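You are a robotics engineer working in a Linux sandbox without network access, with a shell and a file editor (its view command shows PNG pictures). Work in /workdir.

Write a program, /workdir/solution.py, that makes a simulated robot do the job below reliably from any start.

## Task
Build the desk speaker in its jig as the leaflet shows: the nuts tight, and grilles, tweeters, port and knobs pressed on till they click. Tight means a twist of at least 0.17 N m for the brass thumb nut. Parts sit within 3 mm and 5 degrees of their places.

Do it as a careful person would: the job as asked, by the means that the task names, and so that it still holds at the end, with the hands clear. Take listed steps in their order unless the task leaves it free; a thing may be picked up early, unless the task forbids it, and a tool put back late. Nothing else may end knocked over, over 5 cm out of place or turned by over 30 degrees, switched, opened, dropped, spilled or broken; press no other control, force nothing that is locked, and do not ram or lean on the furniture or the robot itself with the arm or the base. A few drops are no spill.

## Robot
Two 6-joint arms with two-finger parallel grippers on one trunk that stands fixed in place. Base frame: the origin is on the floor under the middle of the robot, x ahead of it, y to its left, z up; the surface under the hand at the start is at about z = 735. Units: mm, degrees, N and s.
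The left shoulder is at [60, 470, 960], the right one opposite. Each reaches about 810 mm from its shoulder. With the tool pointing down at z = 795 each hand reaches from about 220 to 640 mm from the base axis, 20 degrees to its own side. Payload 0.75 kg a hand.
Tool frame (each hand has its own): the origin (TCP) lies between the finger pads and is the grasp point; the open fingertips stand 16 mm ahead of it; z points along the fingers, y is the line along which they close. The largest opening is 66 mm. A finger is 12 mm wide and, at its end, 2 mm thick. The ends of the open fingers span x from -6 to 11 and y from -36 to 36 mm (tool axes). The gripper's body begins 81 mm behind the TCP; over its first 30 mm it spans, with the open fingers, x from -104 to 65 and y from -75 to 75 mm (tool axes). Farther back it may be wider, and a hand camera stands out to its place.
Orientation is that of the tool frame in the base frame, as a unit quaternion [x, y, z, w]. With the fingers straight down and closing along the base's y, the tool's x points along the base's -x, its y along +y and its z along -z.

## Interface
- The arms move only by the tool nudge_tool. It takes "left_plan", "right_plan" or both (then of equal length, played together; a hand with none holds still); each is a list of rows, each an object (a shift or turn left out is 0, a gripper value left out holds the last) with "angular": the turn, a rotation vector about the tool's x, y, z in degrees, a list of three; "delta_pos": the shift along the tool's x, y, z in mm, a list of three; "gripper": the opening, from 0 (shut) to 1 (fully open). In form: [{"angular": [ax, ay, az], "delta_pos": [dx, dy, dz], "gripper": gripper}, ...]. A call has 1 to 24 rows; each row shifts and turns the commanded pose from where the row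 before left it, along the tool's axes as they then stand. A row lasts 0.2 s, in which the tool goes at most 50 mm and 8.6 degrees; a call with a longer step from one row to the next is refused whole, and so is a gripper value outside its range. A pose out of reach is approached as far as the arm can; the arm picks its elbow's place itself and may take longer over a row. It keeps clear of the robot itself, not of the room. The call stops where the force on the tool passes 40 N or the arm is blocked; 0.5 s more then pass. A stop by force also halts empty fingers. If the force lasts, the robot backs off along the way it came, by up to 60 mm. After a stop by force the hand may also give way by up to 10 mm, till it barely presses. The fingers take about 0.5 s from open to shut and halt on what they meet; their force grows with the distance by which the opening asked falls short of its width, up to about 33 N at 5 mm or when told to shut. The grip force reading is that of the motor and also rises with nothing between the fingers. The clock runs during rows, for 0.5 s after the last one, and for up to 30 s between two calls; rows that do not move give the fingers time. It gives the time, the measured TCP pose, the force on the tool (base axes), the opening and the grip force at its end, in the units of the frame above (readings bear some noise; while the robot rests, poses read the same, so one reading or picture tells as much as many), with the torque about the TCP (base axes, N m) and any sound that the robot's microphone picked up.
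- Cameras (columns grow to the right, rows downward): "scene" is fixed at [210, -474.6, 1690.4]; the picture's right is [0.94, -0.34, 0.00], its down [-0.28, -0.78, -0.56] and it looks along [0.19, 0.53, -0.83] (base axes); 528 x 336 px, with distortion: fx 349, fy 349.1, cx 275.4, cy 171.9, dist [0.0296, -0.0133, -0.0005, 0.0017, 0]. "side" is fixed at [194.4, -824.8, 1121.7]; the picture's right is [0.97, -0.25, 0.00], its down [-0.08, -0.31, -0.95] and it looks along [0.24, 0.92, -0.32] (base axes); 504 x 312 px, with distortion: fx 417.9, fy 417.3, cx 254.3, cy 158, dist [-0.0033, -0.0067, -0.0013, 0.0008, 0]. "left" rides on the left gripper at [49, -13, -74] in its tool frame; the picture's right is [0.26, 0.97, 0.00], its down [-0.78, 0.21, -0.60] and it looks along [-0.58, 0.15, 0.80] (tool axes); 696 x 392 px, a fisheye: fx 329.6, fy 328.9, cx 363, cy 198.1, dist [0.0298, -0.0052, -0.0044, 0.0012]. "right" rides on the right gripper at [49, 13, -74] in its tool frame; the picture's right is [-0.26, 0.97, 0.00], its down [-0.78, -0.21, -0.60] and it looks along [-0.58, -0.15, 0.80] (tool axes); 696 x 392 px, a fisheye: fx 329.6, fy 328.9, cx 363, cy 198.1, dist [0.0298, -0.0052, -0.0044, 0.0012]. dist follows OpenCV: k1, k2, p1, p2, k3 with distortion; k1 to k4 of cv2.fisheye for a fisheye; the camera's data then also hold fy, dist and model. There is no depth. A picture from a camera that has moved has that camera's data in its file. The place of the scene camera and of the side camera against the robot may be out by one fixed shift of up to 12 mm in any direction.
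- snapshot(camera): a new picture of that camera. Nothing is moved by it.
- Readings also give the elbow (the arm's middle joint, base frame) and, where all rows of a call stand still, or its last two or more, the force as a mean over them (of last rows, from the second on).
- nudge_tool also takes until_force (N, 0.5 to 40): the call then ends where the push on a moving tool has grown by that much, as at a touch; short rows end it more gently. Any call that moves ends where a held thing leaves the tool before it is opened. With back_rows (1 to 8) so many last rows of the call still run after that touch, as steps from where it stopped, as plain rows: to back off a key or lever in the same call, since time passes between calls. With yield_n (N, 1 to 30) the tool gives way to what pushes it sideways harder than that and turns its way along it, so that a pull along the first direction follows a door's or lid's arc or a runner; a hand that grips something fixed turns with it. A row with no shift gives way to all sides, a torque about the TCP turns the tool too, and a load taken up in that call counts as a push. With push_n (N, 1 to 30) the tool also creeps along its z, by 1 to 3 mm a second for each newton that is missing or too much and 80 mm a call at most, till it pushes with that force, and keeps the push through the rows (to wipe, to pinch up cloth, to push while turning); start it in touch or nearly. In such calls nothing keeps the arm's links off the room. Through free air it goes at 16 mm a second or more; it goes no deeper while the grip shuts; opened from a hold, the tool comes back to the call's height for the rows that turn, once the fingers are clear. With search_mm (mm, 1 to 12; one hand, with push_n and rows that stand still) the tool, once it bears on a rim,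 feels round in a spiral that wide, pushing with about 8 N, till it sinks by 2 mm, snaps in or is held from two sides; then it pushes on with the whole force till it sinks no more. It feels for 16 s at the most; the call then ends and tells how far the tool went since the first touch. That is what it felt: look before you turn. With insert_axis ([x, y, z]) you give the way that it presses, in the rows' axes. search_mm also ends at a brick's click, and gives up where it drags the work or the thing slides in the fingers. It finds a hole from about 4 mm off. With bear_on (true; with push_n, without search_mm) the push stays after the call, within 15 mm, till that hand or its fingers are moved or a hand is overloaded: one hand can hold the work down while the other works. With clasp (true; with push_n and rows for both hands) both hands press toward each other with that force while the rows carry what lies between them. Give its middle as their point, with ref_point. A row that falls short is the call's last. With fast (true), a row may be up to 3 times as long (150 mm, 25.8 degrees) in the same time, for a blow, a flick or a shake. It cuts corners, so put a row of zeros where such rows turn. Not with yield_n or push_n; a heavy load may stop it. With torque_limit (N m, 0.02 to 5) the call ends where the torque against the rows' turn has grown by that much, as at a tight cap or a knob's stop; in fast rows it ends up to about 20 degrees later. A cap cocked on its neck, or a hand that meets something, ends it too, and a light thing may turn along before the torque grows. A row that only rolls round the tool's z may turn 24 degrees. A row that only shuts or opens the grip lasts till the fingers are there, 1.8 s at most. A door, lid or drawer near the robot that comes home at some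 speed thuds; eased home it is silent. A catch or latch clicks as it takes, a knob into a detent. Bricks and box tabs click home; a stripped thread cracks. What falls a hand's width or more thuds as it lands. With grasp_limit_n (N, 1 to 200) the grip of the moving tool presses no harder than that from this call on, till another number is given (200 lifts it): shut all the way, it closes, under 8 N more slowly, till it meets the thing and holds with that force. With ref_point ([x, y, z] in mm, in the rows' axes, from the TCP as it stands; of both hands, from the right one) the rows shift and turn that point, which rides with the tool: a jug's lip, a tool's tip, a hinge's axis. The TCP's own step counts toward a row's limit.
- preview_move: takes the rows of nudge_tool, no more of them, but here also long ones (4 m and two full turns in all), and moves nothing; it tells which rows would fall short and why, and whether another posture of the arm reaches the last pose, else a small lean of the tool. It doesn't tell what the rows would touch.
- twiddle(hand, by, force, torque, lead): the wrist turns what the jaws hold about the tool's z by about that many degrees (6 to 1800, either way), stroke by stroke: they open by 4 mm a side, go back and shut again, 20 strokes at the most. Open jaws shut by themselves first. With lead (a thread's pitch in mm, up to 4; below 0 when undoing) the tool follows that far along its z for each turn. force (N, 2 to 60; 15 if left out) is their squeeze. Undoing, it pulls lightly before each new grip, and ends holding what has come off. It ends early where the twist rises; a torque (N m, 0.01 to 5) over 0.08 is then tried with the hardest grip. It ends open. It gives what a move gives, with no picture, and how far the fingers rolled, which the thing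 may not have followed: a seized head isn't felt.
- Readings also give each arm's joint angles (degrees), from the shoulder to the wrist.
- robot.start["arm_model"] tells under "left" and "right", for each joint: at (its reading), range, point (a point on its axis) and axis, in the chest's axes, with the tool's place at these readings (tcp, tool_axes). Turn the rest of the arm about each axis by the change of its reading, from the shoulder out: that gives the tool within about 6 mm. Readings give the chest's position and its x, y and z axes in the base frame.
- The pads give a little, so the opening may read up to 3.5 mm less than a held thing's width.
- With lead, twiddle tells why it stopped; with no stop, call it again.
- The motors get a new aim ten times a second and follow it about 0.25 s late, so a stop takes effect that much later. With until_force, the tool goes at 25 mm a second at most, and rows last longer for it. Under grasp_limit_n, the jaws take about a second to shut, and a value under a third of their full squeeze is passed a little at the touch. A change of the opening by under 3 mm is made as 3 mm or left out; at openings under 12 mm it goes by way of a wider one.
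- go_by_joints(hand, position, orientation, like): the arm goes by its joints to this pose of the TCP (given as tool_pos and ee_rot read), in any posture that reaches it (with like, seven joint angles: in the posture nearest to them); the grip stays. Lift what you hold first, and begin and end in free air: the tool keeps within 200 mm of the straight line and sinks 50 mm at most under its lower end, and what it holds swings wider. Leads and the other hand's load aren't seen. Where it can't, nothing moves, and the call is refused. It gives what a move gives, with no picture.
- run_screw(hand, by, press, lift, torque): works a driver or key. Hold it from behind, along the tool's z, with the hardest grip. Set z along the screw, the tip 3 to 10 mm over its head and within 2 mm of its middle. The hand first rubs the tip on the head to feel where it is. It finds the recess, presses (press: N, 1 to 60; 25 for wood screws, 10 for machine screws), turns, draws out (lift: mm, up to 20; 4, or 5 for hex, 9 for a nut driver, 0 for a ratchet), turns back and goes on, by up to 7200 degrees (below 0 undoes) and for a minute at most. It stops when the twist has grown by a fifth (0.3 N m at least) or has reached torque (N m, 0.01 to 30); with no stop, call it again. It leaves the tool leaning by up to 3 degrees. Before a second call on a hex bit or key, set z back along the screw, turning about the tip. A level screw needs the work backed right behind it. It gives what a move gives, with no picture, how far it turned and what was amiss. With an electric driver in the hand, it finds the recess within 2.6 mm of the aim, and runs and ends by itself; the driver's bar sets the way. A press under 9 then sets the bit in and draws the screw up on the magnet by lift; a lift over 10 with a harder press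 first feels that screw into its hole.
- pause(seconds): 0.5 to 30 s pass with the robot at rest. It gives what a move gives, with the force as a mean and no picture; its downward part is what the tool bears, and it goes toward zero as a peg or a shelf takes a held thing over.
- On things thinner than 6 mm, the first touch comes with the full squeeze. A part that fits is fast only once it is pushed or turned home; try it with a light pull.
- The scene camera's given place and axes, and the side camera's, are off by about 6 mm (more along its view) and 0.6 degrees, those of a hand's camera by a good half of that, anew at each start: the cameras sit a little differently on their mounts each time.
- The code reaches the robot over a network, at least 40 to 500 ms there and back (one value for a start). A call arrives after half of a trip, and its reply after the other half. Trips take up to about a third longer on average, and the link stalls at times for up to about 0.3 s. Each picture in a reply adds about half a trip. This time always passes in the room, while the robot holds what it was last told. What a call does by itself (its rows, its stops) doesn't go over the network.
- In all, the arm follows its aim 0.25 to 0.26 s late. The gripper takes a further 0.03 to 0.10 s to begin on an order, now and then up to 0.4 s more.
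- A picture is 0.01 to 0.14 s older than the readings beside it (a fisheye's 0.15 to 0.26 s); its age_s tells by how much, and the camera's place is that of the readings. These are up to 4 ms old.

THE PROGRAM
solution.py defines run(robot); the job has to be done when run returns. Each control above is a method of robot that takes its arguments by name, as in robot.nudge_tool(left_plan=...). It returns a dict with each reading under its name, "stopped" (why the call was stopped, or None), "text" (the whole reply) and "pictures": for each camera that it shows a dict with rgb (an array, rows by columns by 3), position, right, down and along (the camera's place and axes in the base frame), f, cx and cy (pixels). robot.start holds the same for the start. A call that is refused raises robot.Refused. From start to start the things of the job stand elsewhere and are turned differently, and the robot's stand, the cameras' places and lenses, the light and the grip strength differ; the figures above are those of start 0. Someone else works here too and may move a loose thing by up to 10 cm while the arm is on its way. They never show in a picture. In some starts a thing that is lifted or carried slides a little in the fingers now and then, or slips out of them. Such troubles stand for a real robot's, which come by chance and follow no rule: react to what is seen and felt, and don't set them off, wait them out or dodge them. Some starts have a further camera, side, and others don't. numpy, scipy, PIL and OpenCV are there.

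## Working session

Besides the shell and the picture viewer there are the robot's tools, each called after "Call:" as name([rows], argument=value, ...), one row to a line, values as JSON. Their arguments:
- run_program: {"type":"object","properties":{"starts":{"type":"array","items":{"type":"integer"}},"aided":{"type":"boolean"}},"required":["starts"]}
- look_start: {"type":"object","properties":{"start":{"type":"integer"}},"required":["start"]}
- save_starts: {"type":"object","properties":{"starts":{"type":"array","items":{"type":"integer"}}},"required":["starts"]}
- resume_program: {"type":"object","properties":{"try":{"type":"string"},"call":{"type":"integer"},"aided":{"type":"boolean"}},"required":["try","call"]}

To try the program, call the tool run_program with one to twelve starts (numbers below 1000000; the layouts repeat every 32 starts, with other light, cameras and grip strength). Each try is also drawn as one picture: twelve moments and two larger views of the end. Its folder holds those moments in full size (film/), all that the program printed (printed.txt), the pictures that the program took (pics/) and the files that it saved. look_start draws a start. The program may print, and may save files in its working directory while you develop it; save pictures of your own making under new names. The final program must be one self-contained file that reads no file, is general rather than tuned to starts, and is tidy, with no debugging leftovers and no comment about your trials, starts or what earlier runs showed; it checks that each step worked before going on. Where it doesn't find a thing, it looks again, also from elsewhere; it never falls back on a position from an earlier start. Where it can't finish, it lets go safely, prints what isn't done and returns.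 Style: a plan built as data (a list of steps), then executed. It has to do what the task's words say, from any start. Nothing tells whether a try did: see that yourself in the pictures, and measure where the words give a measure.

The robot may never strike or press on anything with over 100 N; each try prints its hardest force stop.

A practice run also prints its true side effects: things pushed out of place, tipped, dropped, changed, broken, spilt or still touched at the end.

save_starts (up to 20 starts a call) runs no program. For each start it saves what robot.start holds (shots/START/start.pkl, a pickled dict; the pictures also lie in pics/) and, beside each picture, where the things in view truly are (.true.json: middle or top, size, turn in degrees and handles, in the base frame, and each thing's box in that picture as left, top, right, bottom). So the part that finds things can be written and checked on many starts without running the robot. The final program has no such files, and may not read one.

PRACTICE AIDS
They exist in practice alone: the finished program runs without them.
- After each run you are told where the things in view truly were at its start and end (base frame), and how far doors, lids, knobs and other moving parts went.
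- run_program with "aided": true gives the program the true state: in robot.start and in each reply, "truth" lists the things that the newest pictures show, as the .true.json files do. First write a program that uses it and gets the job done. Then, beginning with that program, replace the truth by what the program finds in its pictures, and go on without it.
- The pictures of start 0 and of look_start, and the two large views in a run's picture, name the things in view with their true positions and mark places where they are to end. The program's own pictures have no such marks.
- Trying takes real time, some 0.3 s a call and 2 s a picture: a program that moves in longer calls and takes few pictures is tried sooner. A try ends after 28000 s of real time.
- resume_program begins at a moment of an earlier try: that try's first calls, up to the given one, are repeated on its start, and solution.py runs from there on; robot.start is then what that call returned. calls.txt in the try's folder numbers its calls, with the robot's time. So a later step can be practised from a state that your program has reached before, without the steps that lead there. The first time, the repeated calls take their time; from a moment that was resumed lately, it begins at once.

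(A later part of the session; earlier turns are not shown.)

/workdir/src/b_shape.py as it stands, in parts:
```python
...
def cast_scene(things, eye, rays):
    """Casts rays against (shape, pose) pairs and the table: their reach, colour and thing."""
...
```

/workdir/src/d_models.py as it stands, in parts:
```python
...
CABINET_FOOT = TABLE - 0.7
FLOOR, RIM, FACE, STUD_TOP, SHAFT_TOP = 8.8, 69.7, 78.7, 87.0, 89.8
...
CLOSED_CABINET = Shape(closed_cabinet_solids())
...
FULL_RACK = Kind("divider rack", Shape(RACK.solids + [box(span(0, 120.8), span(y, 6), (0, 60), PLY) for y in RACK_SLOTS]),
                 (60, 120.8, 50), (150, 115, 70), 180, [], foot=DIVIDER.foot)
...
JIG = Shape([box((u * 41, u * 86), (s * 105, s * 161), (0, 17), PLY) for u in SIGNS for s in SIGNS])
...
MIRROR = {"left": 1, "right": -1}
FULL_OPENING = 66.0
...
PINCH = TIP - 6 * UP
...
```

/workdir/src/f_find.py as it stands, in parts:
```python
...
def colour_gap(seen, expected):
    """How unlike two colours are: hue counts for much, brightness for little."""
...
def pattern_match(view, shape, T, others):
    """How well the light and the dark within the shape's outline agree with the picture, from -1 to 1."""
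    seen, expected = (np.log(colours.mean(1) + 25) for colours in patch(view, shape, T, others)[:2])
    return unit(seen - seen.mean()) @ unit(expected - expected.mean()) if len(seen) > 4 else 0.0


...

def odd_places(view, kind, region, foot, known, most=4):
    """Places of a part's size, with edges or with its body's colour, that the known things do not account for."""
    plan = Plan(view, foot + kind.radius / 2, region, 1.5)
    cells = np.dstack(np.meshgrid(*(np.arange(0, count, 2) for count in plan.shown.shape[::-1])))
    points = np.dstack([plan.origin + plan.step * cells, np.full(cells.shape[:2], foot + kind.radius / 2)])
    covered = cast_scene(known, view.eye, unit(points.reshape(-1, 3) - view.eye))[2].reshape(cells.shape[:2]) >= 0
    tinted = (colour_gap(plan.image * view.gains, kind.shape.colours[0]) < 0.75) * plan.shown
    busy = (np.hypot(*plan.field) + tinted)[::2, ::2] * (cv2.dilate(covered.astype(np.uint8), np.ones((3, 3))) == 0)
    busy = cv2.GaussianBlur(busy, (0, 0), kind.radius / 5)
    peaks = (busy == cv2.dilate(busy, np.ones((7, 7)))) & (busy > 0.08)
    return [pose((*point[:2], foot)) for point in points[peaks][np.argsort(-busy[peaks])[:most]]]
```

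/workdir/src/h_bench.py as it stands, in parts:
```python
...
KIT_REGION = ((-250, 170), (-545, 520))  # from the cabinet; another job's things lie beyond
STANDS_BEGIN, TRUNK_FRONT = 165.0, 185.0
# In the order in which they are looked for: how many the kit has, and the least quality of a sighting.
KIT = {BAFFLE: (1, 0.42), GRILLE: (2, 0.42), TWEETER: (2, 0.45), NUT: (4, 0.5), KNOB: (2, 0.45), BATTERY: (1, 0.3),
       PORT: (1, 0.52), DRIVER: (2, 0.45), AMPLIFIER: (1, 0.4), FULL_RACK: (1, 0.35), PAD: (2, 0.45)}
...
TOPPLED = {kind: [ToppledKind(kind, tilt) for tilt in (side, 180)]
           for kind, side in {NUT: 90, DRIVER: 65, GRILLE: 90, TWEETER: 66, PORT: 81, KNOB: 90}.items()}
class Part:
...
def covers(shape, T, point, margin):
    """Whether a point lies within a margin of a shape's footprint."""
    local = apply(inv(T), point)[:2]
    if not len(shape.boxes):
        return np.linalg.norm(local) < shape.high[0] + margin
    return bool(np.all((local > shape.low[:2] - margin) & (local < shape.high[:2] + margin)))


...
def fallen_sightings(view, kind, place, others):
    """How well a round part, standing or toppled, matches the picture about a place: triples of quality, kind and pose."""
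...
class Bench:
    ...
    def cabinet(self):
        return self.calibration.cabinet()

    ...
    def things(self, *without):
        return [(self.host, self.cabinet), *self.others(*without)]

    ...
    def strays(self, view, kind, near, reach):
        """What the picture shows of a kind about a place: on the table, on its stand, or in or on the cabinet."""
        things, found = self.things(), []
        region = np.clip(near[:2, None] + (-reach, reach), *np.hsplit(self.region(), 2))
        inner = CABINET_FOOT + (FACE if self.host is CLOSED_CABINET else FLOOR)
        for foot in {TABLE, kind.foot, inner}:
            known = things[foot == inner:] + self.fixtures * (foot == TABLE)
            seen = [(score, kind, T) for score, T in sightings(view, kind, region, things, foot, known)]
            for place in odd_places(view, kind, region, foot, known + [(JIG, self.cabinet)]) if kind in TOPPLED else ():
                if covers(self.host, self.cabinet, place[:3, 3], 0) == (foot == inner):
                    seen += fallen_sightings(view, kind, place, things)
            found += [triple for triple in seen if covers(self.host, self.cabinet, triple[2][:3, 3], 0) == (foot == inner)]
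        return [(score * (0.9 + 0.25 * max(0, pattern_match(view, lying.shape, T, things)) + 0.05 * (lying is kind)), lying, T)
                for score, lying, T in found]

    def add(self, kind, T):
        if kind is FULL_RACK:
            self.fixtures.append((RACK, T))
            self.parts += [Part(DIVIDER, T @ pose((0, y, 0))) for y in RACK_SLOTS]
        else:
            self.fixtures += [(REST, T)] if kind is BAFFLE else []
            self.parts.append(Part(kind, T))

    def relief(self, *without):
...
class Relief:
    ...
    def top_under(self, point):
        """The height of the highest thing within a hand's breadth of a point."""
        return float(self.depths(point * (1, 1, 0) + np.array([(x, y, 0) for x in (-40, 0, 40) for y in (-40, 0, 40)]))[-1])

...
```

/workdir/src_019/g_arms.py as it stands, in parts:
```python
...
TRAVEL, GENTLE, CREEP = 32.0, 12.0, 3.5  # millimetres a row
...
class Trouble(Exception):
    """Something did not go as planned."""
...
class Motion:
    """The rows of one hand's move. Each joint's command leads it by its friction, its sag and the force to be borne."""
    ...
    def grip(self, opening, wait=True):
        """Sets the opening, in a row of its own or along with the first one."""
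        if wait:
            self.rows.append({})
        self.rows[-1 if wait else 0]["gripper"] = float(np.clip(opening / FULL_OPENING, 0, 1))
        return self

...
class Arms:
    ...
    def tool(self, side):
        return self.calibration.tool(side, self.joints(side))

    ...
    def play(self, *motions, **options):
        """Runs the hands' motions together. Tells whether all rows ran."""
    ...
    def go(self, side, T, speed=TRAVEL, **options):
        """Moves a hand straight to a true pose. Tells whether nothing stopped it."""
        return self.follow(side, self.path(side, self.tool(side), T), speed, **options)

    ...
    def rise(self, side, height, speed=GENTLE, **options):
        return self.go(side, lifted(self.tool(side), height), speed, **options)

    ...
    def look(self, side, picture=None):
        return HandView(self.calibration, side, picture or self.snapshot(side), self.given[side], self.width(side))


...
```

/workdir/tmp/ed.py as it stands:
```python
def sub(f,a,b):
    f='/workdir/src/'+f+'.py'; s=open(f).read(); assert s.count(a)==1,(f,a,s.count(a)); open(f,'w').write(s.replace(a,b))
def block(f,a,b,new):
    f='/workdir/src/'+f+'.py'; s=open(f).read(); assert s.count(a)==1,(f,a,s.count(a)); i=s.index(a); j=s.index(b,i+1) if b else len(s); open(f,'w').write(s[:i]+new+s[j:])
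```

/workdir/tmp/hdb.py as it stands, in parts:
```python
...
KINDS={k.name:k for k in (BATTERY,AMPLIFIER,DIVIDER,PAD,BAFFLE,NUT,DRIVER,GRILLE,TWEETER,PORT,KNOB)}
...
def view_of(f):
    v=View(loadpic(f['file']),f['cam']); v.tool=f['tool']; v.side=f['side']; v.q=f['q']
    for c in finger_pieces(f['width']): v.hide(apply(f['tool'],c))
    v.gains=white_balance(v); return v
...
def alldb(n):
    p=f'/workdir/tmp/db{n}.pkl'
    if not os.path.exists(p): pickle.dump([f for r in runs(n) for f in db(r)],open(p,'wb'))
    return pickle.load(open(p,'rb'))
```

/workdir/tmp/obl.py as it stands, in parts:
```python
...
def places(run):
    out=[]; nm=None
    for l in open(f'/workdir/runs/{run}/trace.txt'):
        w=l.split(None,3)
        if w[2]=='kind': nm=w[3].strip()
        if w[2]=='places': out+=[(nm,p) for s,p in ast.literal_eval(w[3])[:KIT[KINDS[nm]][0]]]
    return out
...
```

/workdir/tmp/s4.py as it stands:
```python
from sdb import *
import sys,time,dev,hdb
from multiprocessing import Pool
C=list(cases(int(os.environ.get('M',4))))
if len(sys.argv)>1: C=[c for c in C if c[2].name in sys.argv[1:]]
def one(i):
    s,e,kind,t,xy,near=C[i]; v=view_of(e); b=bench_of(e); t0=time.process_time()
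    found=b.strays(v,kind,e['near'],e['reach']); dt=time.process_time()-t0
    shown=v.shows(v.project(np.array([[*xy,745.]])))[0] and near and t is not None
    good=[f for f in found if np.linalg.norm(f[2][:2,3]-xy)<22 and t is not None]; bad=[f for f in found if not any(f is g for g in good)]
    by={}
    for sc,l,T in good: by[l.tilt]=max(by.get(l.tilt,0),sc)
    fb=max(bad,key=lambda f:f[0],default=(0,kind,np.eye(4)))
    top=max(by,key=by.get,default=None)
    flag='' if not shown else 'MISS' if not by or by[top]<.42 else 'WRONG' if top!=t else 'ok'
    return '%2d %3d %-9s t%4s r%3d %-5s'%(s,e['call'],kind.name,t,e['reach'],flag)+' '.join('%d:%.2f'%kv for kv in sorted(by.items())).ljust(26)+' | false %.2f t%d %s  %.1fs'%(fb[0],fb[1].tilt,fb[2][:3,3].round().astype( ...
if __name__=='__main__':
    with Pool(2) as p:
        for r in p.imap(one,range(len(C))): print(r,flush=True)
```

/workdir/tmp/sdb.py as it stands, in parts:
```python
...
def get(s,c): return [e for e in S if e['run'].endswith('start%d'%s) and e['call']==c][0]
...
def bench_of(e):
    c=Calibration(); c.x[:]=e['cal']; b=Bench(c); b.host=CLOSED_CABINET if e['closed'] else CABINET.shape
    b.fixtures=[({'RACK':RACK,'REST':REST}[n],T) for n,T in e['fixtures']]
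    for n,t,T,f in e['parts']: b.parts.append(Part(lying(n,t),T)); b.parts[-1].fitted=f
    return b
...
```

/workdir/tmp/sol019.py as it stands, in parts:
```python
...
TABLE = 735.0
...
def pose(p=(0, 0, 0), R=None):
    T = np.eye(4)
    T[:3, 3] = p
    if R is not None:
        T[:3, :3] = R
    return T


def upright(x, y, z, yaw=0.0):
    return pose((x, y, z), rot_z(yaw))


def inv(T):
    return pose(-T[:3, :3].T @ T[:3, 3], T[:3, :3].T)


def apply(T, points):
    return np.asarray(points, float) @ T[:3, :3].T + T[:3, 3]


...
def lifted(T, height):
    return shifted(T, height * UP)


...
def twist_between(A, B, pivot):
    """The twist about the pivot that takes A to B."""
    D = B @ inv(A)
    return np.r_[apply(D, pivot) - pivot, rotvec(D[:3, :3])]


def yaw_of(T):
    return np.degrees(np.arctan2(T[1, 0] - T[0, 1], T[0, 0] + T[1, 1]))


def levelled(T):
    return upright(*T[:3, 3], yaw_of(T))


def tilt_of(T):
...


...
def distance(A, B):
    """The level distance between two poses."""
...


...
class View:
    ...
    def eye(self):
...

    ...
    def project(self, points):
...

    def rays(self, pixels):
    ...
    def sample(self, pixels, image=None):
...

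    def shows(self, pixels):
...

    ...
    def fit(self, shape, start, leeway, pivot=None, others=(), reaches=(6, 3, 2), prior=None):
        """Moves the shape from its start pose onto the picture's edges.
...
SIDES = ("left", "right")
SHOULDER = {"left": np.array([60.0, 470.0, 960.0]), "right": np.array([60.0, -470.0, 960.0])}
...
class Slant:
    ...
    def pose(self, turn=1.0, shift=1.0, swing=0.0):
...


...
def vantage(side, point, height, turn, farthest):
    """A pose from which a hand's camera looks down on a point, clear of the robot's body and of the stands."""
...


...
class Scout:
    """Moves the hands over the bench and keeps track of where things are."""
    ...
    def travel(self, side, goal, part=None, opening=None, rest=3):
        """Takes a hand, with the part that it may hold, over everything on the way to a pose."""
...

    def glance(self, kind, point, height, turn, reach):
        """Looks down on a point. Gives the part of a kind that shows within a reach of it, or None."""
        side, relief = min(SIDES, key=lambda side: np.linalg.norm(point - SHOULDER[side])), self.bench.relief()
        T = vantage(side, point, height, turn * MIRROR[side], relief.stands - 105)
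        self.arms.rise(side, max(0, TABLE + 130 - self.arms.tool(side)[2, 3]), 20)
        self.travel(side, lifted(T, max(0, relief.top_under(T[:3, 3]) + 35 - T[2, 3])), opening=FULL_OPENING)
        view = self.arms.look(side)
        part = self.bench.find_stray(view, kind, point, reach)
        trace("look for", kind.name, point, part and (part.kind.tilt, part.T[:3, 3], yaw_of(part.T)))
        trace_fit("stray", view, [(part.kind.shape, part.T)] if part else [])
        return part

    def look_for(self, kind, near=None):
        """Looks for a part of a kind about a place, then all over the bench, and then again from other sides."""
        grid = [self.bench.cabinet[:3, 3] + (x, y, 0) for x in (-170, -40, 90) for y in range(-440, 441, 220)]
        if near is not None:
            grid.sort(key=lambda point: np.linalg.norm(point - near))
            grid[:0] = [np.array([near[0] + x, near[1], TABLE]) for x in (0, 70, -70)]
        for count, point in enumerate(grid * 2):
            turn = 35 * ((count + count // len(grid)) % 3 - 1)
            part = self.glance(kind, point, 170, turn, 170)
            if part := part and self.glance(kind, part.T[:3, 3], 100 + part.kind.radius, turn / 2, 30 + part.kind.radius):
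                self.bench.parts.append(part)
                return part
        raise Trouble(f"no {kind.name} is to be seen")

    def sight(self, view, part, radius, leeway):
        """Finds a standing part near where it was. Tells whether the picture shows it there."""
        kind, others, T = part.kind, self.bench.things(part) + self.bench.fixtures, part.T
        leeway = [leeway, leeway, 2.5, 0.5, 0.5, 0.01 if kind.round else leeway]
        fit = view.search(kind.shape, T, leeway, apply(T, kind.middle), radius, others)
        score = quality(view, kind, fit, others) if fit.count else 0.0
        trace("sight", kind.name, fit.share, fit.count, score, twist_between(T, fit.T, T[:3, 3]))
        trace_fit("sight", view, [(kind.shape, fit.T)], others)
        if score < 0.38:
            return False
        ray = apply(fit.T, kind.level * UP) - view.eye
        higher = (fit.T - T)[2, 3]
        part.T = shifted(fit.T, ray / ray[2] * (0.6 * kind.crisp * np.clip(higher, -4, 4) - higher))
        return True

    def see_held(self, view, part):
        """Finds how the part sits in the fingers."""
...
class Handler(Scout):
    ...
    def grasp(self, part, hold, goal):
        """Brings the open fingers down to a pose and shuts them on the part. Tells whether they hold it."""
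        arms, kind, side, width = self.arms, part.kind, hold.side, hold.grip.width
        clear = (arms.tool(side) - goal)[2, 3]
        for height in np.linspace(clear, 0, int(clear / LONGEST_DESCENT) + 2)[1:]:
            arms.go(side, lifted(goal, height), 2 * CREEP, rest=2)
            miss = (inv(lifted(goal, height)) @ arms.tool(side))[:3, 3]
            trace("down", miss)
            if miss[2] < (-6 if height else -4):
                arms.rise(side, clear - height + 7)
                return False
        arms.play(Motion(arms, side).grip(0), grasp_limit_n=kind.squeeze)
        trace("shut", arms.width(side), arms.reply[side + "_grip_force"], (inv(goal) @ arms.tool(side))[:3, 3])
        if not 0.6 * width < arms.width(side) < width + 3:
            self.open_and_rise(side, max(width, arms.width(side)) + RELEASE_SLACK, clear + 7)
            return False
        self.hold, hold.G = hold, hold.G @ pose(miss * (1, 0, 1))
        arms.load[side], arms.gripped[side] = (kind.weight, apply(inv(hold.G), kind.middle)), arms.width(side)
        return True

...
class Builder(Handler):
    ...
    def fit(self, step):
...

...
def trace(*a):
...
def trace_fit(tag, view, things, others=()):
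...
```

```bash
cd /workdir/tmp; cat > e4.py <<'E'
exec(open('ed.py').read())
sub('f_find','''    busy = cv2.GaussianBlur(busy, (0, 0), kind.radius / 5)
    peaks = (busy == cv2.dilate(busy, np.ones((7, 7)))) & (busy > 0.08)
    return [pose((*point[:2], foot)) for point in points[peaks][np.argsort(-busy[peaks])[:most]]]
''','''    busy, places = cv2.GaussianBlur(busy, (0, 0), kind.radius / 5), []
    while len(places) < most and busy.max() > 0.15:
        point = points.reshape(-1, 3)[busy.argmax()]
        places.append(pose((*point[:2], foot)))
        busy[np.linalg.norm(points - point, axis=2) < 8 + 0.6 * kind.radius] = 0
    return places
''')
sub('f_find','known, most=4):','known, most=6):')
sub('h_bench','''            for place in odd_places(view, kind, region, foot, known + [(JIG, self.cabinet)]) if kind in TOPPLED else ():
                if covers(self.host, self.cabinet, place[:3, 3], 0) == (foot == inner):
                    seen += fallen_sightings(view, kind, place, things)
''','''            for place in odd_places(view, kind, region, foot, known + [(JIG, self.cabinet)]) if kind in TOPPLED else ():
                seen += fallen_sightings(view, kind, place, things)
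''')
sub('h_bench','''        region = np.clip(near[:2, None] + (-reach, reach), *np.hsplit(self.region(), 2))
        inner = CABINET_FOOT + (FACE if self.host is CLOSED_CABINET else FLOOR)
        for foot in {TABLE, kind.foot, inner}:
''','''        inner = CABINET_FOOT + (FACE if self.host is CLOSED_CABINET else FLOOR)
        for foot in {TABLE, kind.foot, inner}:
            bounds = self.cabinet[:2, 3:] + CABINET_TOP if foot == inner else self.region()
            region = np.clip(near[:2, None] + (-reach, reach), *np.hsplit(bounds, 2))
''')
sub('h_bench','''STANDS_BEGIN, TRUNK_FRONT''','''CABINET_TOP = ((-70, 70), (-140, 140))
STANDS_BEGIN, TRUNK_FRONT''')
E
python e4.py; time python s4.py > s4.out; grep -c " ok " s4.out; grep -v " ok " s4.out | cut -c1-100 | grep -v "^.\{29\}      *| false 0.[0-3]"; echo; grep " ok " s4.out | grep "false 0.[4-9]" | cut -c1-100; awk '{print $NF}' s4.out | sort -n | tail -2
```

```text
71
 4  45 knob      t  90 r170 MISS 0:0.31 90:0.38 180:0.26    | false 0.35 t90 [530, -34, 743]  4.6s
 4 111 port      t 180 r170                                 | false 0.48 t81 [589, -245, 735]  8.5s
 4 142 port      t 180 r170                                 | false 0.47 t81 [576, -232, 736]  7.9s
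 4 260 driver    t  65 r170 MISS 0:0.24 65:0.34 180:0.23    | false 0.36 t65 [387, 0, 735]  9.1s
 4 267 driver    t  65 r170 MISS 0:0.06 65:0.25 180:0.18    | false 0.27 t65 [395, 72, 735]  9.0s
 7  81 driver    t   0 r170                                 | false 0.43 t65 [566, -323, 735]  8.3s
17  98 grille    t 180 r170 WRONG0:0.83 90:0.36 180:0.80    | false 0.29 t90 [365, 117, 736]  6.3s
23  36 nut       t  35 r170 MISS 0:0.35 90:0.36 180:0.27    | false 0.57 t90 [489, 126, 743]  5.2s
23  39 nut       t  35 r170 MISS 0:0.34 90:0.40 180:0.27    | false 0.61 t90 [490, 46, 743]  5.8s
23  47 nut       t  35 r170 WRONG0:0.55 90:0.36 180:0.41    | false 0.29 t90 [411, 57, 743]  5.1s
23  50 nut       t  35 r 42 WRONG0:0.45 90:0.31 180:0.31    | false 0.25 t0 [354, -39, 735]  2.5s
23  43 nut       t  35 r 43                                 | false 0.41 t90 [483, 10, 743]  3.4s
23 220 tweeter   t 180 r170      0:0.53 66:0.61 180:0.79    | false 0.27 t66 [188, -116, 735]  6.8s
23 353 port      t  81 r 60 MISS 0:0.17 81:0.41 180:0.21    | false 0.24 t81 [340, 9, 735]  8.1s
23 357 port      t  81 r170 MISS 0:0.24 81:0.24 180:0.23    | false 0.34 t81 [352, 0, 734]  8.0s
23 390 port      t  81 r170                                 | false 0.60 t81 [521, -221, 735]  7.1s
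26  59 driver    t   0 r170      0:0.88 65:0.36 180:0.27    | false 0.32 t65 [444, 78, 735]  8.9s
26  79 grille    t 180 r170 WRONG0:0.71 90:0.51 180:0.67    | false 0.41 t90 [289, 71, 736]  6.0s
26 100 tweeter   t   0 r170 WRONG0:0.36 66:0.38 180:0.44    | false 0.41 t66 [449, -35, 735]  6.2s
26 103 tweeter   t   0 r170 MISS 0:0.32 66:0.41 180:0.37    | false 0.34 t66 [389, 27, 735]  6.8s
26 106 tweeter   t   0 r170 WRONG0:0.46 66:0.63 180:0.36    | false 0.21 t66 [435, -52, 735]  5.3s
26 160 nut       t   0 r170                                 | false 0.49 t90 [589, -10, 743]  4.7s
26 164 nut       t   0 r170                                 | false 0.63 t90 [588, -14, 743]  4.9s
19  31 amplifier t   0 r170      0:0.24                     | false 0.15 t0 [471, 261, 736]  4.6s

17  60 driver    t   0 r 55 ok   0:0.88 65:0.35 180:0.23    | false 0.43 t180 [375, -270, 735]  4.8s
17  76 grille    t   0 r170 ok   0:0.84 90:0.51 180:0.64    | false 0.40 t90 [435, 42, 735]  6.9s
17 329 port      t  81 r170 ok   0:0.33 81:0.53 180:0.32    | false 0.41 t81 [459, 45, 735]  8.5s
23 242 tweeter   t  66 r170 ok   0:0.33 66:0.83 180:0.36    | false 0.43 t66 [210, -142, 735]  6.9s
23 264 tweeter   t   0 r170 ok   0:0.88 66:0.49 180:0.71    | false 0.53 t66 [181, -166, 735]  5.0s
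23 331 knob      t   0 r170 ok   0:0.86 90:0.40 180:0.67    | false 0.42 t90 [494, 39, 744]  3.5s
26  44 driver    t   0 r170 ok   0:0.85 65:0.47 180:0.26    | false 0.47 t65 [409, 51, 735]  10.1s
26 131 nut       t   0 r170 ok   0:1.05 90:0.33 180:0.74    | false 0.60 t90 [590, 77, 743]  4.9s
26 270 port      t  81 r170 ok   0:0.27 81:0.51 180:0.32    | false 0.41 t81 [415, 45, 735]  8.6s
10.1s
10.3s
real	5m39.481s
user	11m6.291s
sys	0m0.448s
```

```bash
cd /workdir/tmp; cat > s7.py <<'E'
from sdb import *
import re
def feats(v,L,T,things):
    shape=L.shape; ends = np.array([shape.low, shape.high])
    corners = v.project(apply(T, [(x, y, z) for x in ends[:, 0] for y in ends[:, 1] for z in ends[:, 2]]))
    pixels = np.dstack(np.meshgrid(*np.linspace(corners.min(0), corners.max(0), 28).T)).reshape(-1, 2); rays=v.rays(pixels)
    _, col, which = cast_scene([(shape, T), *things], v.eye, rays); behind=cast_scene(things,v.eye,rays)[1]
    sh=(which==0)&v.shows(pixels); seen=v.sample(pixels)[sh]*v.gains
    a,b=colour_gap(seen,col[sh]),colour_gap(seen,behind[sh])
    return np.mean(a<b),np.mean(a<b+.2),pattern_match(v,shape,T,things)
for s,c,xy,z,t,tag in [(4,111,(589,-245),735,81,'F'),(4,142,(576,-232),735,81,'F'),(7,81,(566,-323),735,65,'F'),(23,36,(489,126),743,90,'F'),(23,39,(490,46),743,90,'F'),(23,390,(521,-221),735,81,'F'),(26,164,(588,-14),743,90,'F'),(26,131,(590,77),743,90,'F'),(23,264,(181,-166),735,66,'F'),(23,331,(494,39),743,90,'F'),(17,329,(459,45),735,81,'F'),(26,44,(409,51),735,65,'F'),(17,60,(375,-270),735,180,'F'),
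  (17,329,(431,41),735,81,'T'),(17,335,(431,41),735,81,'T'),(23,353,(315,16),735,81,'T'),(26,276,(358,-104),735,81,'T'),(4,114,(322,-48),735,180,'T'),(26,128,(361,-63),735,0,'T'),(26,109,(394,51),735,0,'T'),(17,289,(346,207),735,66,'T'),(4,263,(378,-39),735,65,'T'),(7,37,(391,18),735,0,'T'),(23,313,(320,-139),735,90,'T'),(17,267,(350,11),735,180,'T'),(17,79,(430,13),735,0,'T')]:
    e=get(s,c); v=view_of(e); b=bench_of(e); kind=KINDS[e['kind']]; th=b.things()
    sc,L,T=max([f for f in fallen_sightings(v,kind,upright(*xy,z),th) if f[1].tilt==t],key=lambda f:f[0])
    print(tag,s,c,kind.name,t,'%.2f'%sc,np.round(feats(v,L,T,th),2))
E
python s7.py
```

```text
F 4 111 port 81 0.50 [0.15 0.83 0.36]
F 4 142 port 81 0.49 [0.44 0.91 0.04]
F 7 81 driver 65 0.32 [0.29 0.36 0.02]
F 23 36 nut 90 0.59 [ 0.85  0.92 -0.65]
F 23 39 nut 90 0.35 [ 0.81  0.99 -0.58]
F 23 390 port 81 0.50 [0.93 0.96 0.16]
F 26 164 nut 90 0.49 [ 0.91  0.94 -0.09]
F 26 131 nut 90 0.64 [0.98 0.98 0.16]
F 23 264 tweeter 66 0.50 [1.   1.   0.61]
F 23 331 knob 90 0.21 [ 0.52  0.8  -0.07]
F 17 329 port 81 0.47 [0.88 0.89 0.  ]
F 26 44 driver 65 0.41 [0.64 0.76 0.66]
F 17 60 driver 180 0.67 [ 0.73  0.87 -0.13]
T 17 329 port 81 0.55 [1.   1.   0.25]
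T 17 335 port 81 0.53 [0.98 1.   0.46]
T 23 353 port 81 0.42 [0.93 0.97 0.3 ]
T 26 276 port 81 0.60 [0.95 0.98 0.04]
T 4 114 port 180 0.42 [1.   1.   0.59]
T 26 128 nut 0 0.47 [0.44 0.66 0.88]
T 26 109 tweeter 0 0.53 [0.46 0.52 0.76]
T 17 289 tweeter 66 0.52 [0.48 0.53 0.59]
T 4 263 driver 65 0.59 [0.19 0.35 0.39]
T 7 37 driver 0 0.81 [0.45 0.6  0.27]
T 23 313 knob 90 0.54 [1. 1. 0.]
T 17 267 tweeter 180 0.73 [0.76 0.94 0.85]
T 17 79 grille 0 0.63 [1.   1.   0.29]
```

```bash
cd /workdir/tmp; cat > e5.py <<'E'
exec(open('ed.py').read())
sub('h_bench','''                for score, lying, T in found]

''','''                for score, lying, T in found]

    def find_stray(self, view, kind, near, reach):
        """The best of the strays and its quality, which is the less the more often the fingers have missed there."""
        found = [(score * 0.85 ** sum(distance(T, U) < 40 for U in self.awkward), Part(lying, levelled(T)))
                 for score, lying, T in self.strays(view, kind, near, reach)]
        trace("strays", [(round(float(score), 2), part.kind.tilt, part.T[:3, 3].round().tolist()) for score, part in sorted(found, key=lambda pair: -pair[0])[:4]])
        return max(found, key=lambda pair: pair[0], default=(0, None))

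''')
block('j_move','    def glance(','    def sight(','''    def glance(self, kind, point, height, turn, reach):
        """Looks down on a point. Gives the quality of the likeliest part of a kind within a reach of it, and that part."""
        side, relief = min(SIDES, key=lambda side: np.linalg.norm(point - SHOULDER[side])), self.bench.relief()
        T = vantage(side, point, height, turn * MIRROR[side], relief.stands - 105)
        self.arms.rise(side, max(0, TABLE + 130 - self.arms.tool(side)[2, 3]), 20)
        self.travel(side, lifted(T, max(0, relief.top_under(T[:3, 3]) + 35 - T[2, 3])), opening=FULL_OPENING)
        view = self.arms.look(side)
        score, part = self.bench.find_stray(view, kind, point, reach)
        trace("look for", kind.name, point, score, part and (part.kind.tilt, part.T[:3, 3], yaw_of(part.T)))
        trace_fit("stray", view, [(part.kind.shape, part.T)] if part else [])
        return score, part

    def look_for(self, kind, near=None):
        """Looks for a part about a place, then all over the bench, and then again from other sides and less strictly."""
        grid = [self.bench.cabinet[:3, 3] + (x, y, 0) for x in (-170, -40, 90) for y in range(-440, 441, 220)]
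        if near is not None:
            grid.sort(key=lambda point: np.linalg.norm(point - near))
            grid[:0] = [np.array([near[0] + x, near[1], TABLE]) for x in (0, 70, -70)]
        for count, point in enumerate(grid * 2):
            again = count // len(grid)
            turn, least = 35 * ((count + again) % 3 - 1), min(0.45, KIT.get(kind, KIT[FULL_RACK])[1]) * (1 - 0.2 * again)
            first, part = self.glance(kind, point, 170, turn, 170)
            if first > 0.85 * least:
                second, part = self.glance(kind, part.T[:3, 3], 100 + part.kind.radius, turn / 2, 30 + part.kind.radius)
                if second > 0.85 * least and first + 2 * second > 3 * least:
                    self.bench.parts.append(part)
                    return part
        raise Trouble(f"no {kind.name} is to be seen")

''')
# grasp: one corrective move
sub('k_hand','''                arms.rise(side, clear - height + 7)
                return False
        arms.play(Motion(arms, side).grip(0), grasp_limit_n=kind.squeeze)
''','''                arms.rise(side, clear - height + 7)
                return False
        if kind.round and np.linalg.norm(miss[::2]) > 2.5:
            arms.go(side, goal @ pose(-0.4 * miss * (1, 0, 1)), CREEP, rest=2)
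            miss = (inv(goal) @ arms.tool(side))[:3, 3]
            trace("down again", miss)
        arms.play(Motion(arms, side).grip(0), grasp_limit_n=kind.squeeze)
''')
E
python e5.py; cat ../src/g_arms.py
```

```text
# ---------------------------------------------------------------------------------------------
# Moving the soft arms
# ---------------------------------------------------------------------------------------------

JOINT_STIFFNESS = np.array([0.75, 4.6, 4.0, 0.18, 0.7, 0.18])  # N m a degree
TRAVEL, GENTLE, CREEP = 32.0, 12.0, 3.5  # millimetres a row
TURN_SPEED = 6.5  # degrees a row
MOST_ROLL, LEAST_BEND, MOST_SPIN = 125.0, 22.0, 165.0  # of the wrist's three joints
MOST_ROWS = 24
NO_FORCE = np.zeros(3)


class Trouble(Exception):
    """Something did not go as planned."""


class Lost(Trouble):
    """A part is not where it was thought to be."""


def joint_lag(side, q, heading):
    """How far each joint's command has to lead it while it moves in its heading."""
    weight = weight_torques(side, q)
    sag = np.array([0, -0.14, 0, 0, 0, 0]) - weight * (0, 0.126, 0.125, 0.3, 0.2, 0)
    return sag + heading * np.array([0.15, 0.18 + 0.083 * weight[1], 0.36, 0.15, 0.17, 0.14])


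def lead_for(side, q, force, point):
    """How far each joint's command has to lead it for a point of the hand to press with that force."""
    J = jacobian(side, q, apply(chain(side, q)[2], point))
    return np.degrees(J[:3].T @ force) / 1000 / JOINT_STIFFNESS


def yaw_and_tilt(T):
    R = T[:3, :3] @ FINGERS_DOWN
    return yaw_of(R), rotvec(rot_z(-yaw_of(R)) @ R)


def within_reach(side, T, longest):
    """The pose, drawn level toward the shoulder till the arm reaches it."""
    w = wrist_of(T) - SHOULDER[side]
    excess = np.hypot(w[0], w[1]) - np.sqrt(max(longest ** 2 - w[2] ** 2, 1))
    return shifted(T, -max(excess, 0) * unit(w * (1, 1, 0)))


def strain(side, path):
    """By how many degrees a path takes the wrist nearer to its limits than it is at the ends."""
    roll, bend, spin = np.array([joints_of(side, path(s))[3:] for s in np.linspace(0, 1, 17)]).T
    excess = np.array([np.abs(roll) - MOST_ROLL, LEAST_BEND - bend, np.abs(np.unwrap(spin, period=360)) - MOST_SPIN])
    return np.maximum(excess.max(1) - np.maximum(excess[:, [0, -1]].max(1), 0), 0).sum() + 360 * (excess[2, -1] > 20)


def straight(side, A, B, longest):
    """The path from A to B. The hand turns the way round that its wrist allows, if need be pointing down meanwhile."""
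    (yaw_a, tilt_a), (yaw_b, tilt_b) = yaw_and_tilt(A), yaw_and_tilt(B)

    def path(turn, righting):
        def at(s):
            tilt = (tilt_a + s * (tilt_b - tilt_a)) * (1 - righting * np.sin(np.pi * s))
            R = rot_z(yaw_a + s * turn) @ rot(tilt) @ FINGERS_DOWN
            return within_reach(side, pose(A[:3, 3] + s * (B[:3, 3] - A[:3, 3]), R), longest)
        return at

    short = wrap(yaw_b - yaw_a)
    paths = [path(turn, righting) for turn in (short, short - np.copysign(360, short)) for righting in (0, 0.5, 1)]
    return paths[0] if strain(side, paths[0]) < 1 else min(paths, key=lambda at: round(strain(side, at)))


def paced(path, speed, turn_speed=TURN_SPEED):
    """Poses along a path, one for each row, in runs that start and end softly."""
    marks = np.linspace(0, 1, 21)
    poses = [path(s) for s in marks]
    steps = [twist_between(A, B, A[:3, 3]) for A, B in zip(poses, poses[1:])]
    effort = np.cumsum([0] + [max(np.linalg.norm(step[:3]) / speed, np.linalg.norm(step[3:]) / turn_speed, 1e-6)
                              for step in steps])
    runs = int(np.ceil(effort[-1] / 18))
    count = int(np.ceil(effort[-1] / runs + 1.6))
    ramp = np.minimum(np.arange(count), np.arange(count)[::-1]) + 1
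    share = np.cumsum(np.minimum(ramp / 3, 1))
    return [[path(s) for s in np.interp((run + share / share[-1]) / runs * effort[-1], effort, marks)]
            for run in range(runs)]


class Motion:
    """The rows of one hand's move. Each joint's command leads it by its friction, its sag and the force to be borne."""

    def __init__(self, arms, side, fast=False):
        self.arms, self.side, self.fast, self.rows = arms, side, fast, []
        self.aim, self.reached, self.heading = arms.aim[side], arms.joints(side), np.zeros(6)

    def to(self, T, force=NO_FORCE, point=TIP):
        """Takes the tool to a true pose, where a point of the hand presses with a force."""
        side, (weight, middle) = self.side, self.arms.load[self.side]
        q = self.arms.calibration.joints(side, T)
        push = lead_for(side, q, force, point)
        moving = np.abs(q - self.reached) > 0.025
        self.heading = np.where(moving, np.sign(q - self.reached), np.where(np.abs(push) > 0.4, np.sign(push), self.heading))
        self.reached = np.where(moving, q, self.reached)
        goal = chain(side, q + joint_lag(side, q, self.heading) + lead_for(side, q, weight * UP, middle) + push)[2]
        step = twist_between(self.aim, goal, self.aim[:3, 3])
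        count = int(max(np.linalg.norm(step[:3]) / 49, np.linalg.norm(step[3:]) / 8.5) / (3 if self.fast else 1)) + 1
        for left in range(count, 0, -1):
            step = inv(self.aim) @ goal
            shift, turn = np.round(step[:3, 3] / left, 1), np.round(rotvec(step[:3, :3]) / left, 2)
            self.rows.append({"delta_pos": shift.tolist(), "angular": turn.tolist()})
            self.aim = self.aim @ pose(shift, rot(turn))
        return self

    def through(self, poses, force=NO_FORCE, point=TIP):
        for T in poses:
            self.to(T, force, point)
        return self

    def grip(self, opening, wait=True):
        """Sets the opening, in a row of its own or along with the first one."""
        if wait:
            self.rows.append({})
        self.rows[-1 if wait else 0]["gripper"] = float(np.clip(opening / FULL_OPENING, 0, 1))
        return self

    def rest(self, count):
        self.rows += [{} for _ in range(count)]
        return self


class Arms:
    """Keeps the arms' readings and commands, and takes the hands to true poses."""

    def __init__(self, robot):
        self.robot, self.reply = robot, robot.start
        self.calibration = Calibration()
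        self.given = {side: inv(self.reading(side)) @ picture_pose(robot.start["pictures"][side]) for side in SIDES}
        self.aim = {side: self.reading(side) for side in SIDES}
        self.anchored = dict.fromkeys(SIDES, False)
        self.load = dict.fromkeys(SIDES, (0.0, TIP))
        self.gripped = dict.fromkeys(SIDES)
        self.snaps = 0

    def reading(self, side):
        return pose(self.reply[side + "_tool_pos"], Rotation.from_quat(self.reply[side + "_ee_rot"]).as_matrix())

    def joints(self, side):
        return blended_joints(side, self.reply[side + "_joint angles"], self.reading(side))

    def tool(self, side):
        return self.calibration.tool(side, self.joints(side))

    def width(self, side):
        return float(self.reply[side + "_width"])

    def twist(self, side):
        """The clockwise torque about the upright that the last joint is bearing."""
        along = self.reading(side)[:3, 2]
        return float(np.dot(self.reply[side + "_torque"], along) / along[2])

    def call(self, control, **arguments):
        try:
            self.reply = getattr(self.robot, control)(**arguments)
        except self.robot.Refused as refusal:
            raise Trouble(f"{control} was refused: {refusal}") from refusal
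        self.snaps += "snap" in self.reply["text"] or "click" in self.reply["text"]

    def anchor(self, side, anew=False):
        """Puts the command at a known pose after a stop has moved it. The hand has to be in free air."""
        if self.anchored[side] and self.joints(side)[4] > 0 and not anew:
            return
        q = joints_of(side, self.reading(side))
        T = chain(side, q + joint_lag(side, q, np.zeros(6)))[2]
        position, orientation = T[:3, 3].round(1), Rotation.from_matrix(T[:3, :3]).as_quat().round(3)
        with suppress(Trouble):
            self.call("go_by_joints", hand=side, position=position.tolist(), orientation=orientation.tolist(),
                      like=np.insert(q * JOINT_SIGNS[side], 2, 0).round(1).tolist())
            self.aim[side], self.anchored[side] = pose(position, Rotation.from_quat(orientation).as_matrix()), True

    def play(self, *motions, **options):
        """Runs the hands' motions together. Tells whether all rows ran."""
        length = max(len(motion.rows) for motion in motions)
        if any(motion.fast for motion in motions):
            options["fast"] = True
        for motion in motions:
            self.aim[motion.side] = motion.rest(length - len(motion.rows)).aim
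        for first in range(0, length, MOST_ROWS):
            self.call("nudge_tool", **options, **{
                motion.side + "_plan": motion.rows[first:first + MOST_ROWS] for motion in motions})
            stopped = self.reply["stopped"] or "out of reach" in self.reply["text"]
            for side in (motion.side for motion in motions):
                if stopped:
                    self.aim[side], self.anchored[side] = self.reading(side), False
                if self.gripped[side] and (self.width(side) < 0.6 * self.gripped[side]
                                           or "left the tool" in self.reply["text"]):
                    self.unload(side)
                    raise Lost("it slipped out of the fingers")
            if stopped:
                return False
        return True

    def unload(self, side):
        self.load[side], self.gripped[side] = (0.0, TIP), None

    def path(self, side, A, B):
        return straight(side, A, B, self.calibration.longest(side))

    def follow(self, side, path, speed, opening=None, rest=0, force=NO_FORCE, point=TIP):
        runs = paced(path, speed)
        for run in runs:
            motion = Motion(self, side).through(run, force, point).rest(rest if run is runs[-1] else 0)
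            if not self.play(motion if opening is None else motion.grip(opening, wait=False)):
                return False
        return True

    def go(self, side, T, speed=TRAVEL, **options):
        """Moves a hand straight to a true pose. Tells whether nothing stopped it."""
        return self.follow(side, self.path(side, self.tool(side), T), speed, **options)

    def go_both(self, goals, rest=0):
        self.play(*[Motion(self, side).through(sum(paced(self.path(side, self.tool(side), goal), TRAVEL), [])).rest(rest)
                    for side, goal in goals.items()])

    def rise(self, side, height, speed=GENTLE, **options):
        return self.go(side, lifted(self.tool(side), height), speed, **options)

    def press(self, side, forces, point, slide=np.zeros(3)):
        """Bears down at a point of the hand, harder by stages till something snaps. Tells whether it did.

        slide: how far the hand is moved along during a stage."""
        snaps, last = self.snaps, 2.0
        for force in forces:
            here, motion = self.tool(side), Motion(self, side)
            for share in np.linspace(0, 1, int((force - last) / 2.5 + np.linalg.norm(slide) / 2) + 2)[1:]:
                motion.to(shifted(here, share * slide), -(last + share * (force - last)) * UP, point)
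            ran, last = self.play(motion.rest(2)), force
            trace("press", force, twist_between(here, self.tool(side), apply(here, point)), self.reply[side + "_force"])
            if self.snaps > snaps or not ran:
                break
        if ran:
            here, motion = self.tool(side), Motion(self, side)
            for force in np.linspace(last, 0, int(last / 5) + 2)[1:]:
                motion.to(here, -force * UP, point)
            self.play(motion.rest(1))
        return self.snaps > snaps

    def snapshot(self, side):
        """A picture of a hand's camera. The hand has to be at rest."""
        try:
            return self.robot.snapshot(camera=side)["pictures"][side]
        except self.robot.Refused as refusal:
            raise Trouble(f"no picture: {refusal}") from refusal

    def look(self, side, picture=None):
        return HandView(self.calibration, side, picture or self.snapshot(side), self.given[side], self.width(side))


class HandView(View):
    """A picture with the joint readings that it was taken at, and with the fingers masked."""

    def __init__(self, calibration, side, picture, given, width):
        self.side, self.q = side, joints_of(side, picture_pose(picture) @ inv(given))
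        super().__init__(picture, calibration.camera(side, self.q))
        self.tool = calibration.tool(side, self.q)
        for corners in finger_pieces(width):
            self.hide(apply(self.tool, corners))
        self.gains = white_balance(self)

    def recalibrate(self, calibration):
        self.T, self.tool = calibration.camera(self.side, self.q), calibration.tool(self.side, self.q)
```

```bash
cd /workdir/tmp; cat > h1.py <<'E'
from hdb import *
import types
from multiprocessing import Pool
D=[f for n in ('019','018') for f in alldb(n) if f['fit']=='held' and 'name' in f and KINDS[f['name']].round]
first=None
for f in D:
    if f['first'] or first is None: first=inv(f['prior'])@f['tool']
    f['planned']=first
def trace(*a): pass
import dev; dev.trace=trace
def one(i):
    f=D[i]; v=view_of(f); kind=KINDS[f['name']]
    me=types.SimpleNamespace(hold=types.SimpleNamespace(G=inv(f['prior'])@f['tool'],planned=f['planned'],side=f['side']),arms=None); part=Part(kind,None)
    out=Scout.see_held(me,v,part)
    T=f['tool']@inv(f['planned']); pads=apply(f['tool'],PINCH); tw=np.kron(np.eye(2),f['tool'][:3,:3]).T@twist_between(T,part.T,pads)
    old=np.kron(np.eye(2),f['tool'][:3,:3]).T@twist_between(T,f['poses'][0],pads)
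    sh=v.fit(kind.shape,part.T,[.1]*6,None,(),(2,)).share
    return f['run'],f['call'],kind.name,f['leg'][4],sh,tw,old,f['true'] and f['true']['tilt'],tilt_of(part.T),out
if __name__=='__main__':
    with Pool(2) as p: R=p.map(one,range(len(D)))
    print(len(R),np.percentile([r[4] for r in R],[1,5,25,50]))
    for r in R:
        if r[4]<.5 or abs(r[5][4])>6 or abs(r[6][4])>6 or (r[7] or 0)>8 or np.linalg.norm(r[5][:3])>3.5:
            print('%-12s %4d %-8s p%3d sh %.2f'%r[:5],'new',r[5][[0,2,4]].round(1),'old',r[6][[0,2,4]].round(1),'true tilt',r[7],'est %.0f'%r[8],r[9])
E
time python h1.py
```

```text
374 [0.12 0.46 0.68 0.83]
019_start2    333 nut      p 32 sh 0.93 new [-2.9  2.7  0.1] old [-3.1  3.1  0.1] true tilt 2 est 0 None
019_start2    349 nut      p 32 sh 0.07 new [-3.1  3.1  0.1] old [-3.1  3.1  0.1] true tilt 37 est 2 None
019_start2    351 nut      p 32 sh 0.05 new [-3.1  3.1  0.1] old [-3.1  3.1  0.1] true tilt 39 est 1 None
019_start2    353 nut      p 32 sh 0.05 new [-3.1  3.1  0.1] old [-3.1  3.1  0.1] true tilt 40 est 1 None
019_start2    355 nut      p 32 sh 0.03 new [-3.1  3.1  0.1] old [-3.1  3.1  0.1] true tilt 40 est 0 None
019_start2    371 nut      p 32 sh 0.18 new [-3.1  3.1  0.1] old [-3.1  3.1  0.1] true tilt 37 est 1 None
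019_start2    373 nut      p 32 sh 0.18 new [-3.1  3.1  0.1] old [-3.1  3.1  0.1] true tilt 38 est 0 None
019_start2    393 nut      p 32 sh 0.98 new [ -1.1  -7.5 -30.8] old [ -1.6  -6.7 -30.8] true tilt 31 est 31 None
019_start9    325 knob     p  8 sh 0.76 new [ 1.3 -3.5 -0. ] old [ 1.3 -3.5 -0. ] true tilt None est 0 None
019_start9    327 knob     p  8 sh 0.69 new [ 1.3 -3.5 -0. ] old [ 1.3 -3.6 -0. ] true tilt None est 0 None
019_start19   440 knob     p 24 sh 0.68 new [ 2.3 -6.2  0. ] old [ 2.3 -6.2  0. ] true tilt None est 0 None
019_start19   458 knob     p 24 sh 0.58 new [ 3.1 -8.5  0. ] old [ 3.  -8.4  0. ] true tilt None est 1 None
019_start19   460 knob     p 24 sh 0.61 new [ 3.4 -9.1  0. ] old [ 3.4 -9.1  0. ] true tilt None est 0 None
019_start19   475 knob     p 24 sh 0.47 new [  3.9 -11.7   0. ] old [  3.9 -11.7   0. ] true tilt None est 1 None
019_start19   477 knob     p 24 sh 0.51 new [  4.1 -12.3   0.1] old [  4.  -12.    0.1] true tilt None est 0 None
019_start19   514 knob     p 24 sh 0.14 new [  4.  -12.    0.1] old [  4.  -12.    0.1] true tilt None est 0 None
018_start32   416 nut      p  0 sh 0.71 new [ 1.3 -1.6 -0. ] old [ 1.  -1.1  0. ] true tilt 15 est 0 None
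018_start32   418 nut      p  0 sh 0.70 new [  1.1  -1.8 -17.1] old [ 1.1 -2.4 -0.1] true tilt 15 est 16 None
018_start33   861 tweeter  p  8 sh 0.47 new [ 0.3 -1.6 -0. ] old [ 0.3 -1.5 -0.2] true tilt None est 0 None
018_start33   863 tweeter  p  8 sh 0.42 new [ 0.4 -1.7 -0.2] old [ 0.4 -1.7 -0.2] true tilt None est 0 None
018_start35   572 nut      p  0 sh 0.91 new [ 0.4 -0.   0. ] old [0.1 0.7 0.3] true tilt 46 est 1 None
018_start35   574 nut      p  0 sh 0.88 new [ 0.4 -0.   0.3] old [-0.   0.7  0.5] true tilt 46 est 1 None
018_start35   576 nut      p  0 sh 0.92 new [ 0.3 -0.4  0.5] old [0.  0.2 0.5] true tilt 46 est 1 None
018_start35   578 nut      p  0 sh 0.97 new [ 0.4 -0.5  0.5] old [0.  0.1 0.6] true tilt 46 est 1 None
018_start36   580 nut      p  8 sh 0.98 new [ 2.2 -3.4 -0. ] old [ 1.9 -2.8 -0.1] true tilt 1 est 0 None
018_start36   582 nut      p  8 sh 0.93 new [ 2.1 -5.6 -0.1] old [ 1.8 -5.1 -0.2] true tilt 1 est 0 None
018_start36   717 nut      p  0 sh 0.71 new [  1.1  -2.4 -24.2] old [-0.7 -0.3  0. ] true tilt 0 est 24 None
018_start36   884 driver   p  0 sh 0.44 new [ 1.3 -1.4  0. ] old [ 1.4 -1.5  0.3] true tilt 3 est 0 None
018_start36   886 driver   p  0 sh 0.47 new [ 1.4 -1.5  0.3] old [ 1.4 -1.5  0.4] true tilt 3 est 1 None
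018_start36   974 driver   p  8 sh 0.84 new [-4.   4.1  2. ] old [-4.   4.1  2.1] true tilt 0 est 0 None
018_start36  1059 grille   p  0 sh 0.56 new [-0.5  5.2 -9.9] old [-0.7  2.4  0.3] true tilt 2 est 10 None
018_start36  1061 grille   p  0 sh 0.69 new [ -0.9   6.5 -13. ] old [-0.9  2.7  0.3] true tilt 2 est 14 None
018_start37   827 grille   p  8 sh 0.72 new [ 1.1 -3.5  4.9] old [ 1.1 -3.5  4.9] true tilt 3 est 0 None
018_start37   969 tweeter  p 16 sh 0.57 new [ 1.4 -1.9 -9.3] old [ 1.3 -4.  -0. ] true tilt 14 est 10 None
018_start37   971 tweeter  p 16 sh 0.38 new [ 4.2 -8.5 -1.3] old [ 4.1 -8.2 -1.2] true tilt 13 est 1 None
018_start37  1029 tweeter  p 20 sh 0.45 new [ 0.6 -0.2  0. ] old [ 0.6 -0.2  0.1] true tilt 1 est 0 None
018_start37  1031 tweeter  p 20 sh 0.44 new [ 0.6 -0.2  0.1] old [ 0.6 -0.3  0.1] true tilt 1 est 0 None
018_start37  1051 tweeter  p 20 sh 0.49 new [ 0.6 -0.1  0.1] old [ 0.6 -0.1  0.2] true tilt 0 est 1 None
018_start37  1053 tweeter  p 20 sh 0.44 new [ 0.6 -0.1  0.2] old [ 0.6 -0.2  0.1] true tilt 1 est 0 None
018_start37  1077 tweeter  p 28 sh 0.44 new [-1.  -0.1 -0. ] old [-1.  -0.1 -0.9] true tilt None est 0 None
018_start39  1151 knob     p 40 sh 0.74 new [ 1.5 -3.5 -0. ] old [ 1.4 -3.  -1.2] true tilt None est 0 None
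018_start41   940 tweeter  p  0 sh 0.40 new [ 0.2 -0.7  0. ] old [ 0.2 -0.7  0. ] true tilt None est 0 None
018_start45   290 nut      p  0 sh 0.97 new [-1.3 -3.7 -0. ] old [-1.6 -3.1 -0. ] true tilt 0 est 0 None
018_start45   292 nut      p  0 sh 0.97 new [-1.3 -3.6 -0.1] old [-1.6 -3.1 -0.1] true tilt 0 est 1 None
018_start45   905 port     p  0 sh 0.45 new [ 0.8 -2.8 -0. ] old [ 0.8 -2.8  0.1] true tilt None est 0 None
018_start45   935 tweeter  p  8 sh 0.38 new [-0.7 -0.9 -0. ] old [-0.7 -0.9 -0. ] true tilt None est 0 None
018_start48   762 tweeter  p 28 sh 0.76 new [  4.4  -1.3 -26.3] old [ 1.6 -1.5  0.7] true tilt 29 est 27 None
018_start48   764 tweeter  p 28 sh 0.68 new [  4.5  -1.3 -26. ] old [ 1.6 -1.5  0.7] true tilt 31 est 29 None
018_start48   766 tweeter  p 28 sh 0.67 new [  4.4  -1.3 -26.3] old [ 1.6 -1.5  0.7] true tilt 29 est 27 None
018_start48   785 tweeter  p 28 sh 0.71 new [  3.4   0.3 -27.1] old [ 1.6 -1.5  0.7] true tilt 30 est 28 None
018_start48   787 tweeter  p 28 sh 0.64 new [  3.5   0.3 -27.2] old [ 1.6 -1.5  0.7] true tilt 30 est 28 None
018_start48   809 tweeter  p 28 sh 0.78 new [  3.3   0.7 -24.6] old [ 1.6 -1.5  0.7] true tilt 25 est 25 None
018_start48   828 tweeter  p 24 sh 0.42 new [-0.4  0.6 -0. ] old [-0.4  0.5 -0.3] true tilt 2 est 0 None
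018_start51   375 nut      p  0 sh 0.95 new [-1.8 -3.1 -0. ] old [-2.2 -2.2 -0.6] true tilt 0 est 0 None
018_start51   537 nut      p 16 sh 0.98 new [ -1.4  -2.4 -14.9] old [ 0. -0.  0.] true tilt 15 est 15 None
018_start51   539 nut      p 16 sh 0.92 new [ -1.4  -2.5 -14.7] old [-2.7 -1.  -0.1] true tilt 14 est 14 None
018_start51  1001 knob     p  0 sh 0.93 new [ 1.6 -4.5 -0. ] old [ 1.6 -4.5 -0.2] true tilt None est 1 None
018_start51  1017 knob     p 16 sh 0.73 new [ 2.9 -3.9  0. ] old [ 2.8 -3.9  0.1] true tilt None est 1 None
018_start51  1019 knob     p 16 sh 0.75 new [ 3.  -4.2  0.1] old [ 3.  -4.2  0.1] true tilt None est 0 None
018_start51  1054 knob     p 24 sh 0.65 new [ 2.5 -4.6  1.1] old [ 2.2 -4.   1.7] true tilt None est 1 None
018_start51  1072 knob     p 24 sh 0.64 new [ 4.  -8.6  1.7] old [ 3.6 -7.8  2.2] true tilt None est 1 None
018_start51  1074 knob     p 24 sh 0.69 new [ 4.  -8.7  2.2] old [ 4.  -8.6  2.4] true tilt None est 1 None
018_start51  1104 knob     p 24 sh 0.50 new [  1.2 -10.4  20.9] old [ 4.  -8.6  2.4] true tilt None est 19 None
018_start51  1123 knob     p 24 sh 0.51 new [ 2.5 -8.1 24.4] old [ 2.5 -7.8  2.3] true tilt None est 22 None
018_start55   888 tweeter  p  0 sh 0.51 new [ 0.1 -0.2 -9.8] old [ 1.1 -1.3 -0.3] true tilt 11 est 10 None
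018_start55   890 tweeter  p  0 sh 0.51 new [ 0.1 -0.2 -9.9] old [ 1.3 -2.1 -0.7] true tilt 11 est 10 None
018_start55   905 tweeter  p  0 sh 0.67 new [  0.1   0.5 -19.7] old [ 1.3 -2.1 -0.7] true tilt 17 est 19 None
018_start55   907 tweeter  p  0 sh 0.72 new [  0.3   0.2 -17.8] old [ 1.3 -2.1 -0.7] true tilt 17 est 17 None
018_start55   921 tweeter  p  0 sh 0.58 new [ -0.2   0.6 -15.5] old [ 1.5 -1.8 -0.9] true tilt 13 est 15 None
018_start55   923 tweeter  p  0 sh 0.61 new [ -0.2   0.7 -15.7] old [ 1.8 -2.4 -1.1] true tilt 13 est 15 None
018_start55   940 tweeter  p  0 sh 0.54 new [ -0.    0.3 -12.4] old [ 1.5 -2.1 -1.3] true tilt 22 est 22 None
018_start55   959 tweeter  p  0 sh 0.62 new [ 0.3  0.8 -6.5] old [ 1.2 -1.2 -0.4] true tilt 14 est 7 None
018_start55   961 tweeter  p  0 sh 0.60 new [ 0.5  0.9 -7.7] old [ 1.6 -1.9 -0.6] true tilt 14 est 8 None
018_start55  1037 tweeter  p 16 sh 0.44 new [-0.  -1.5 -0. ] old [ 0.  -1.5 -0.3] true tilt None est 0 None
real	0m22.181s
user	0m42.805s
sys	0m0.245s
```

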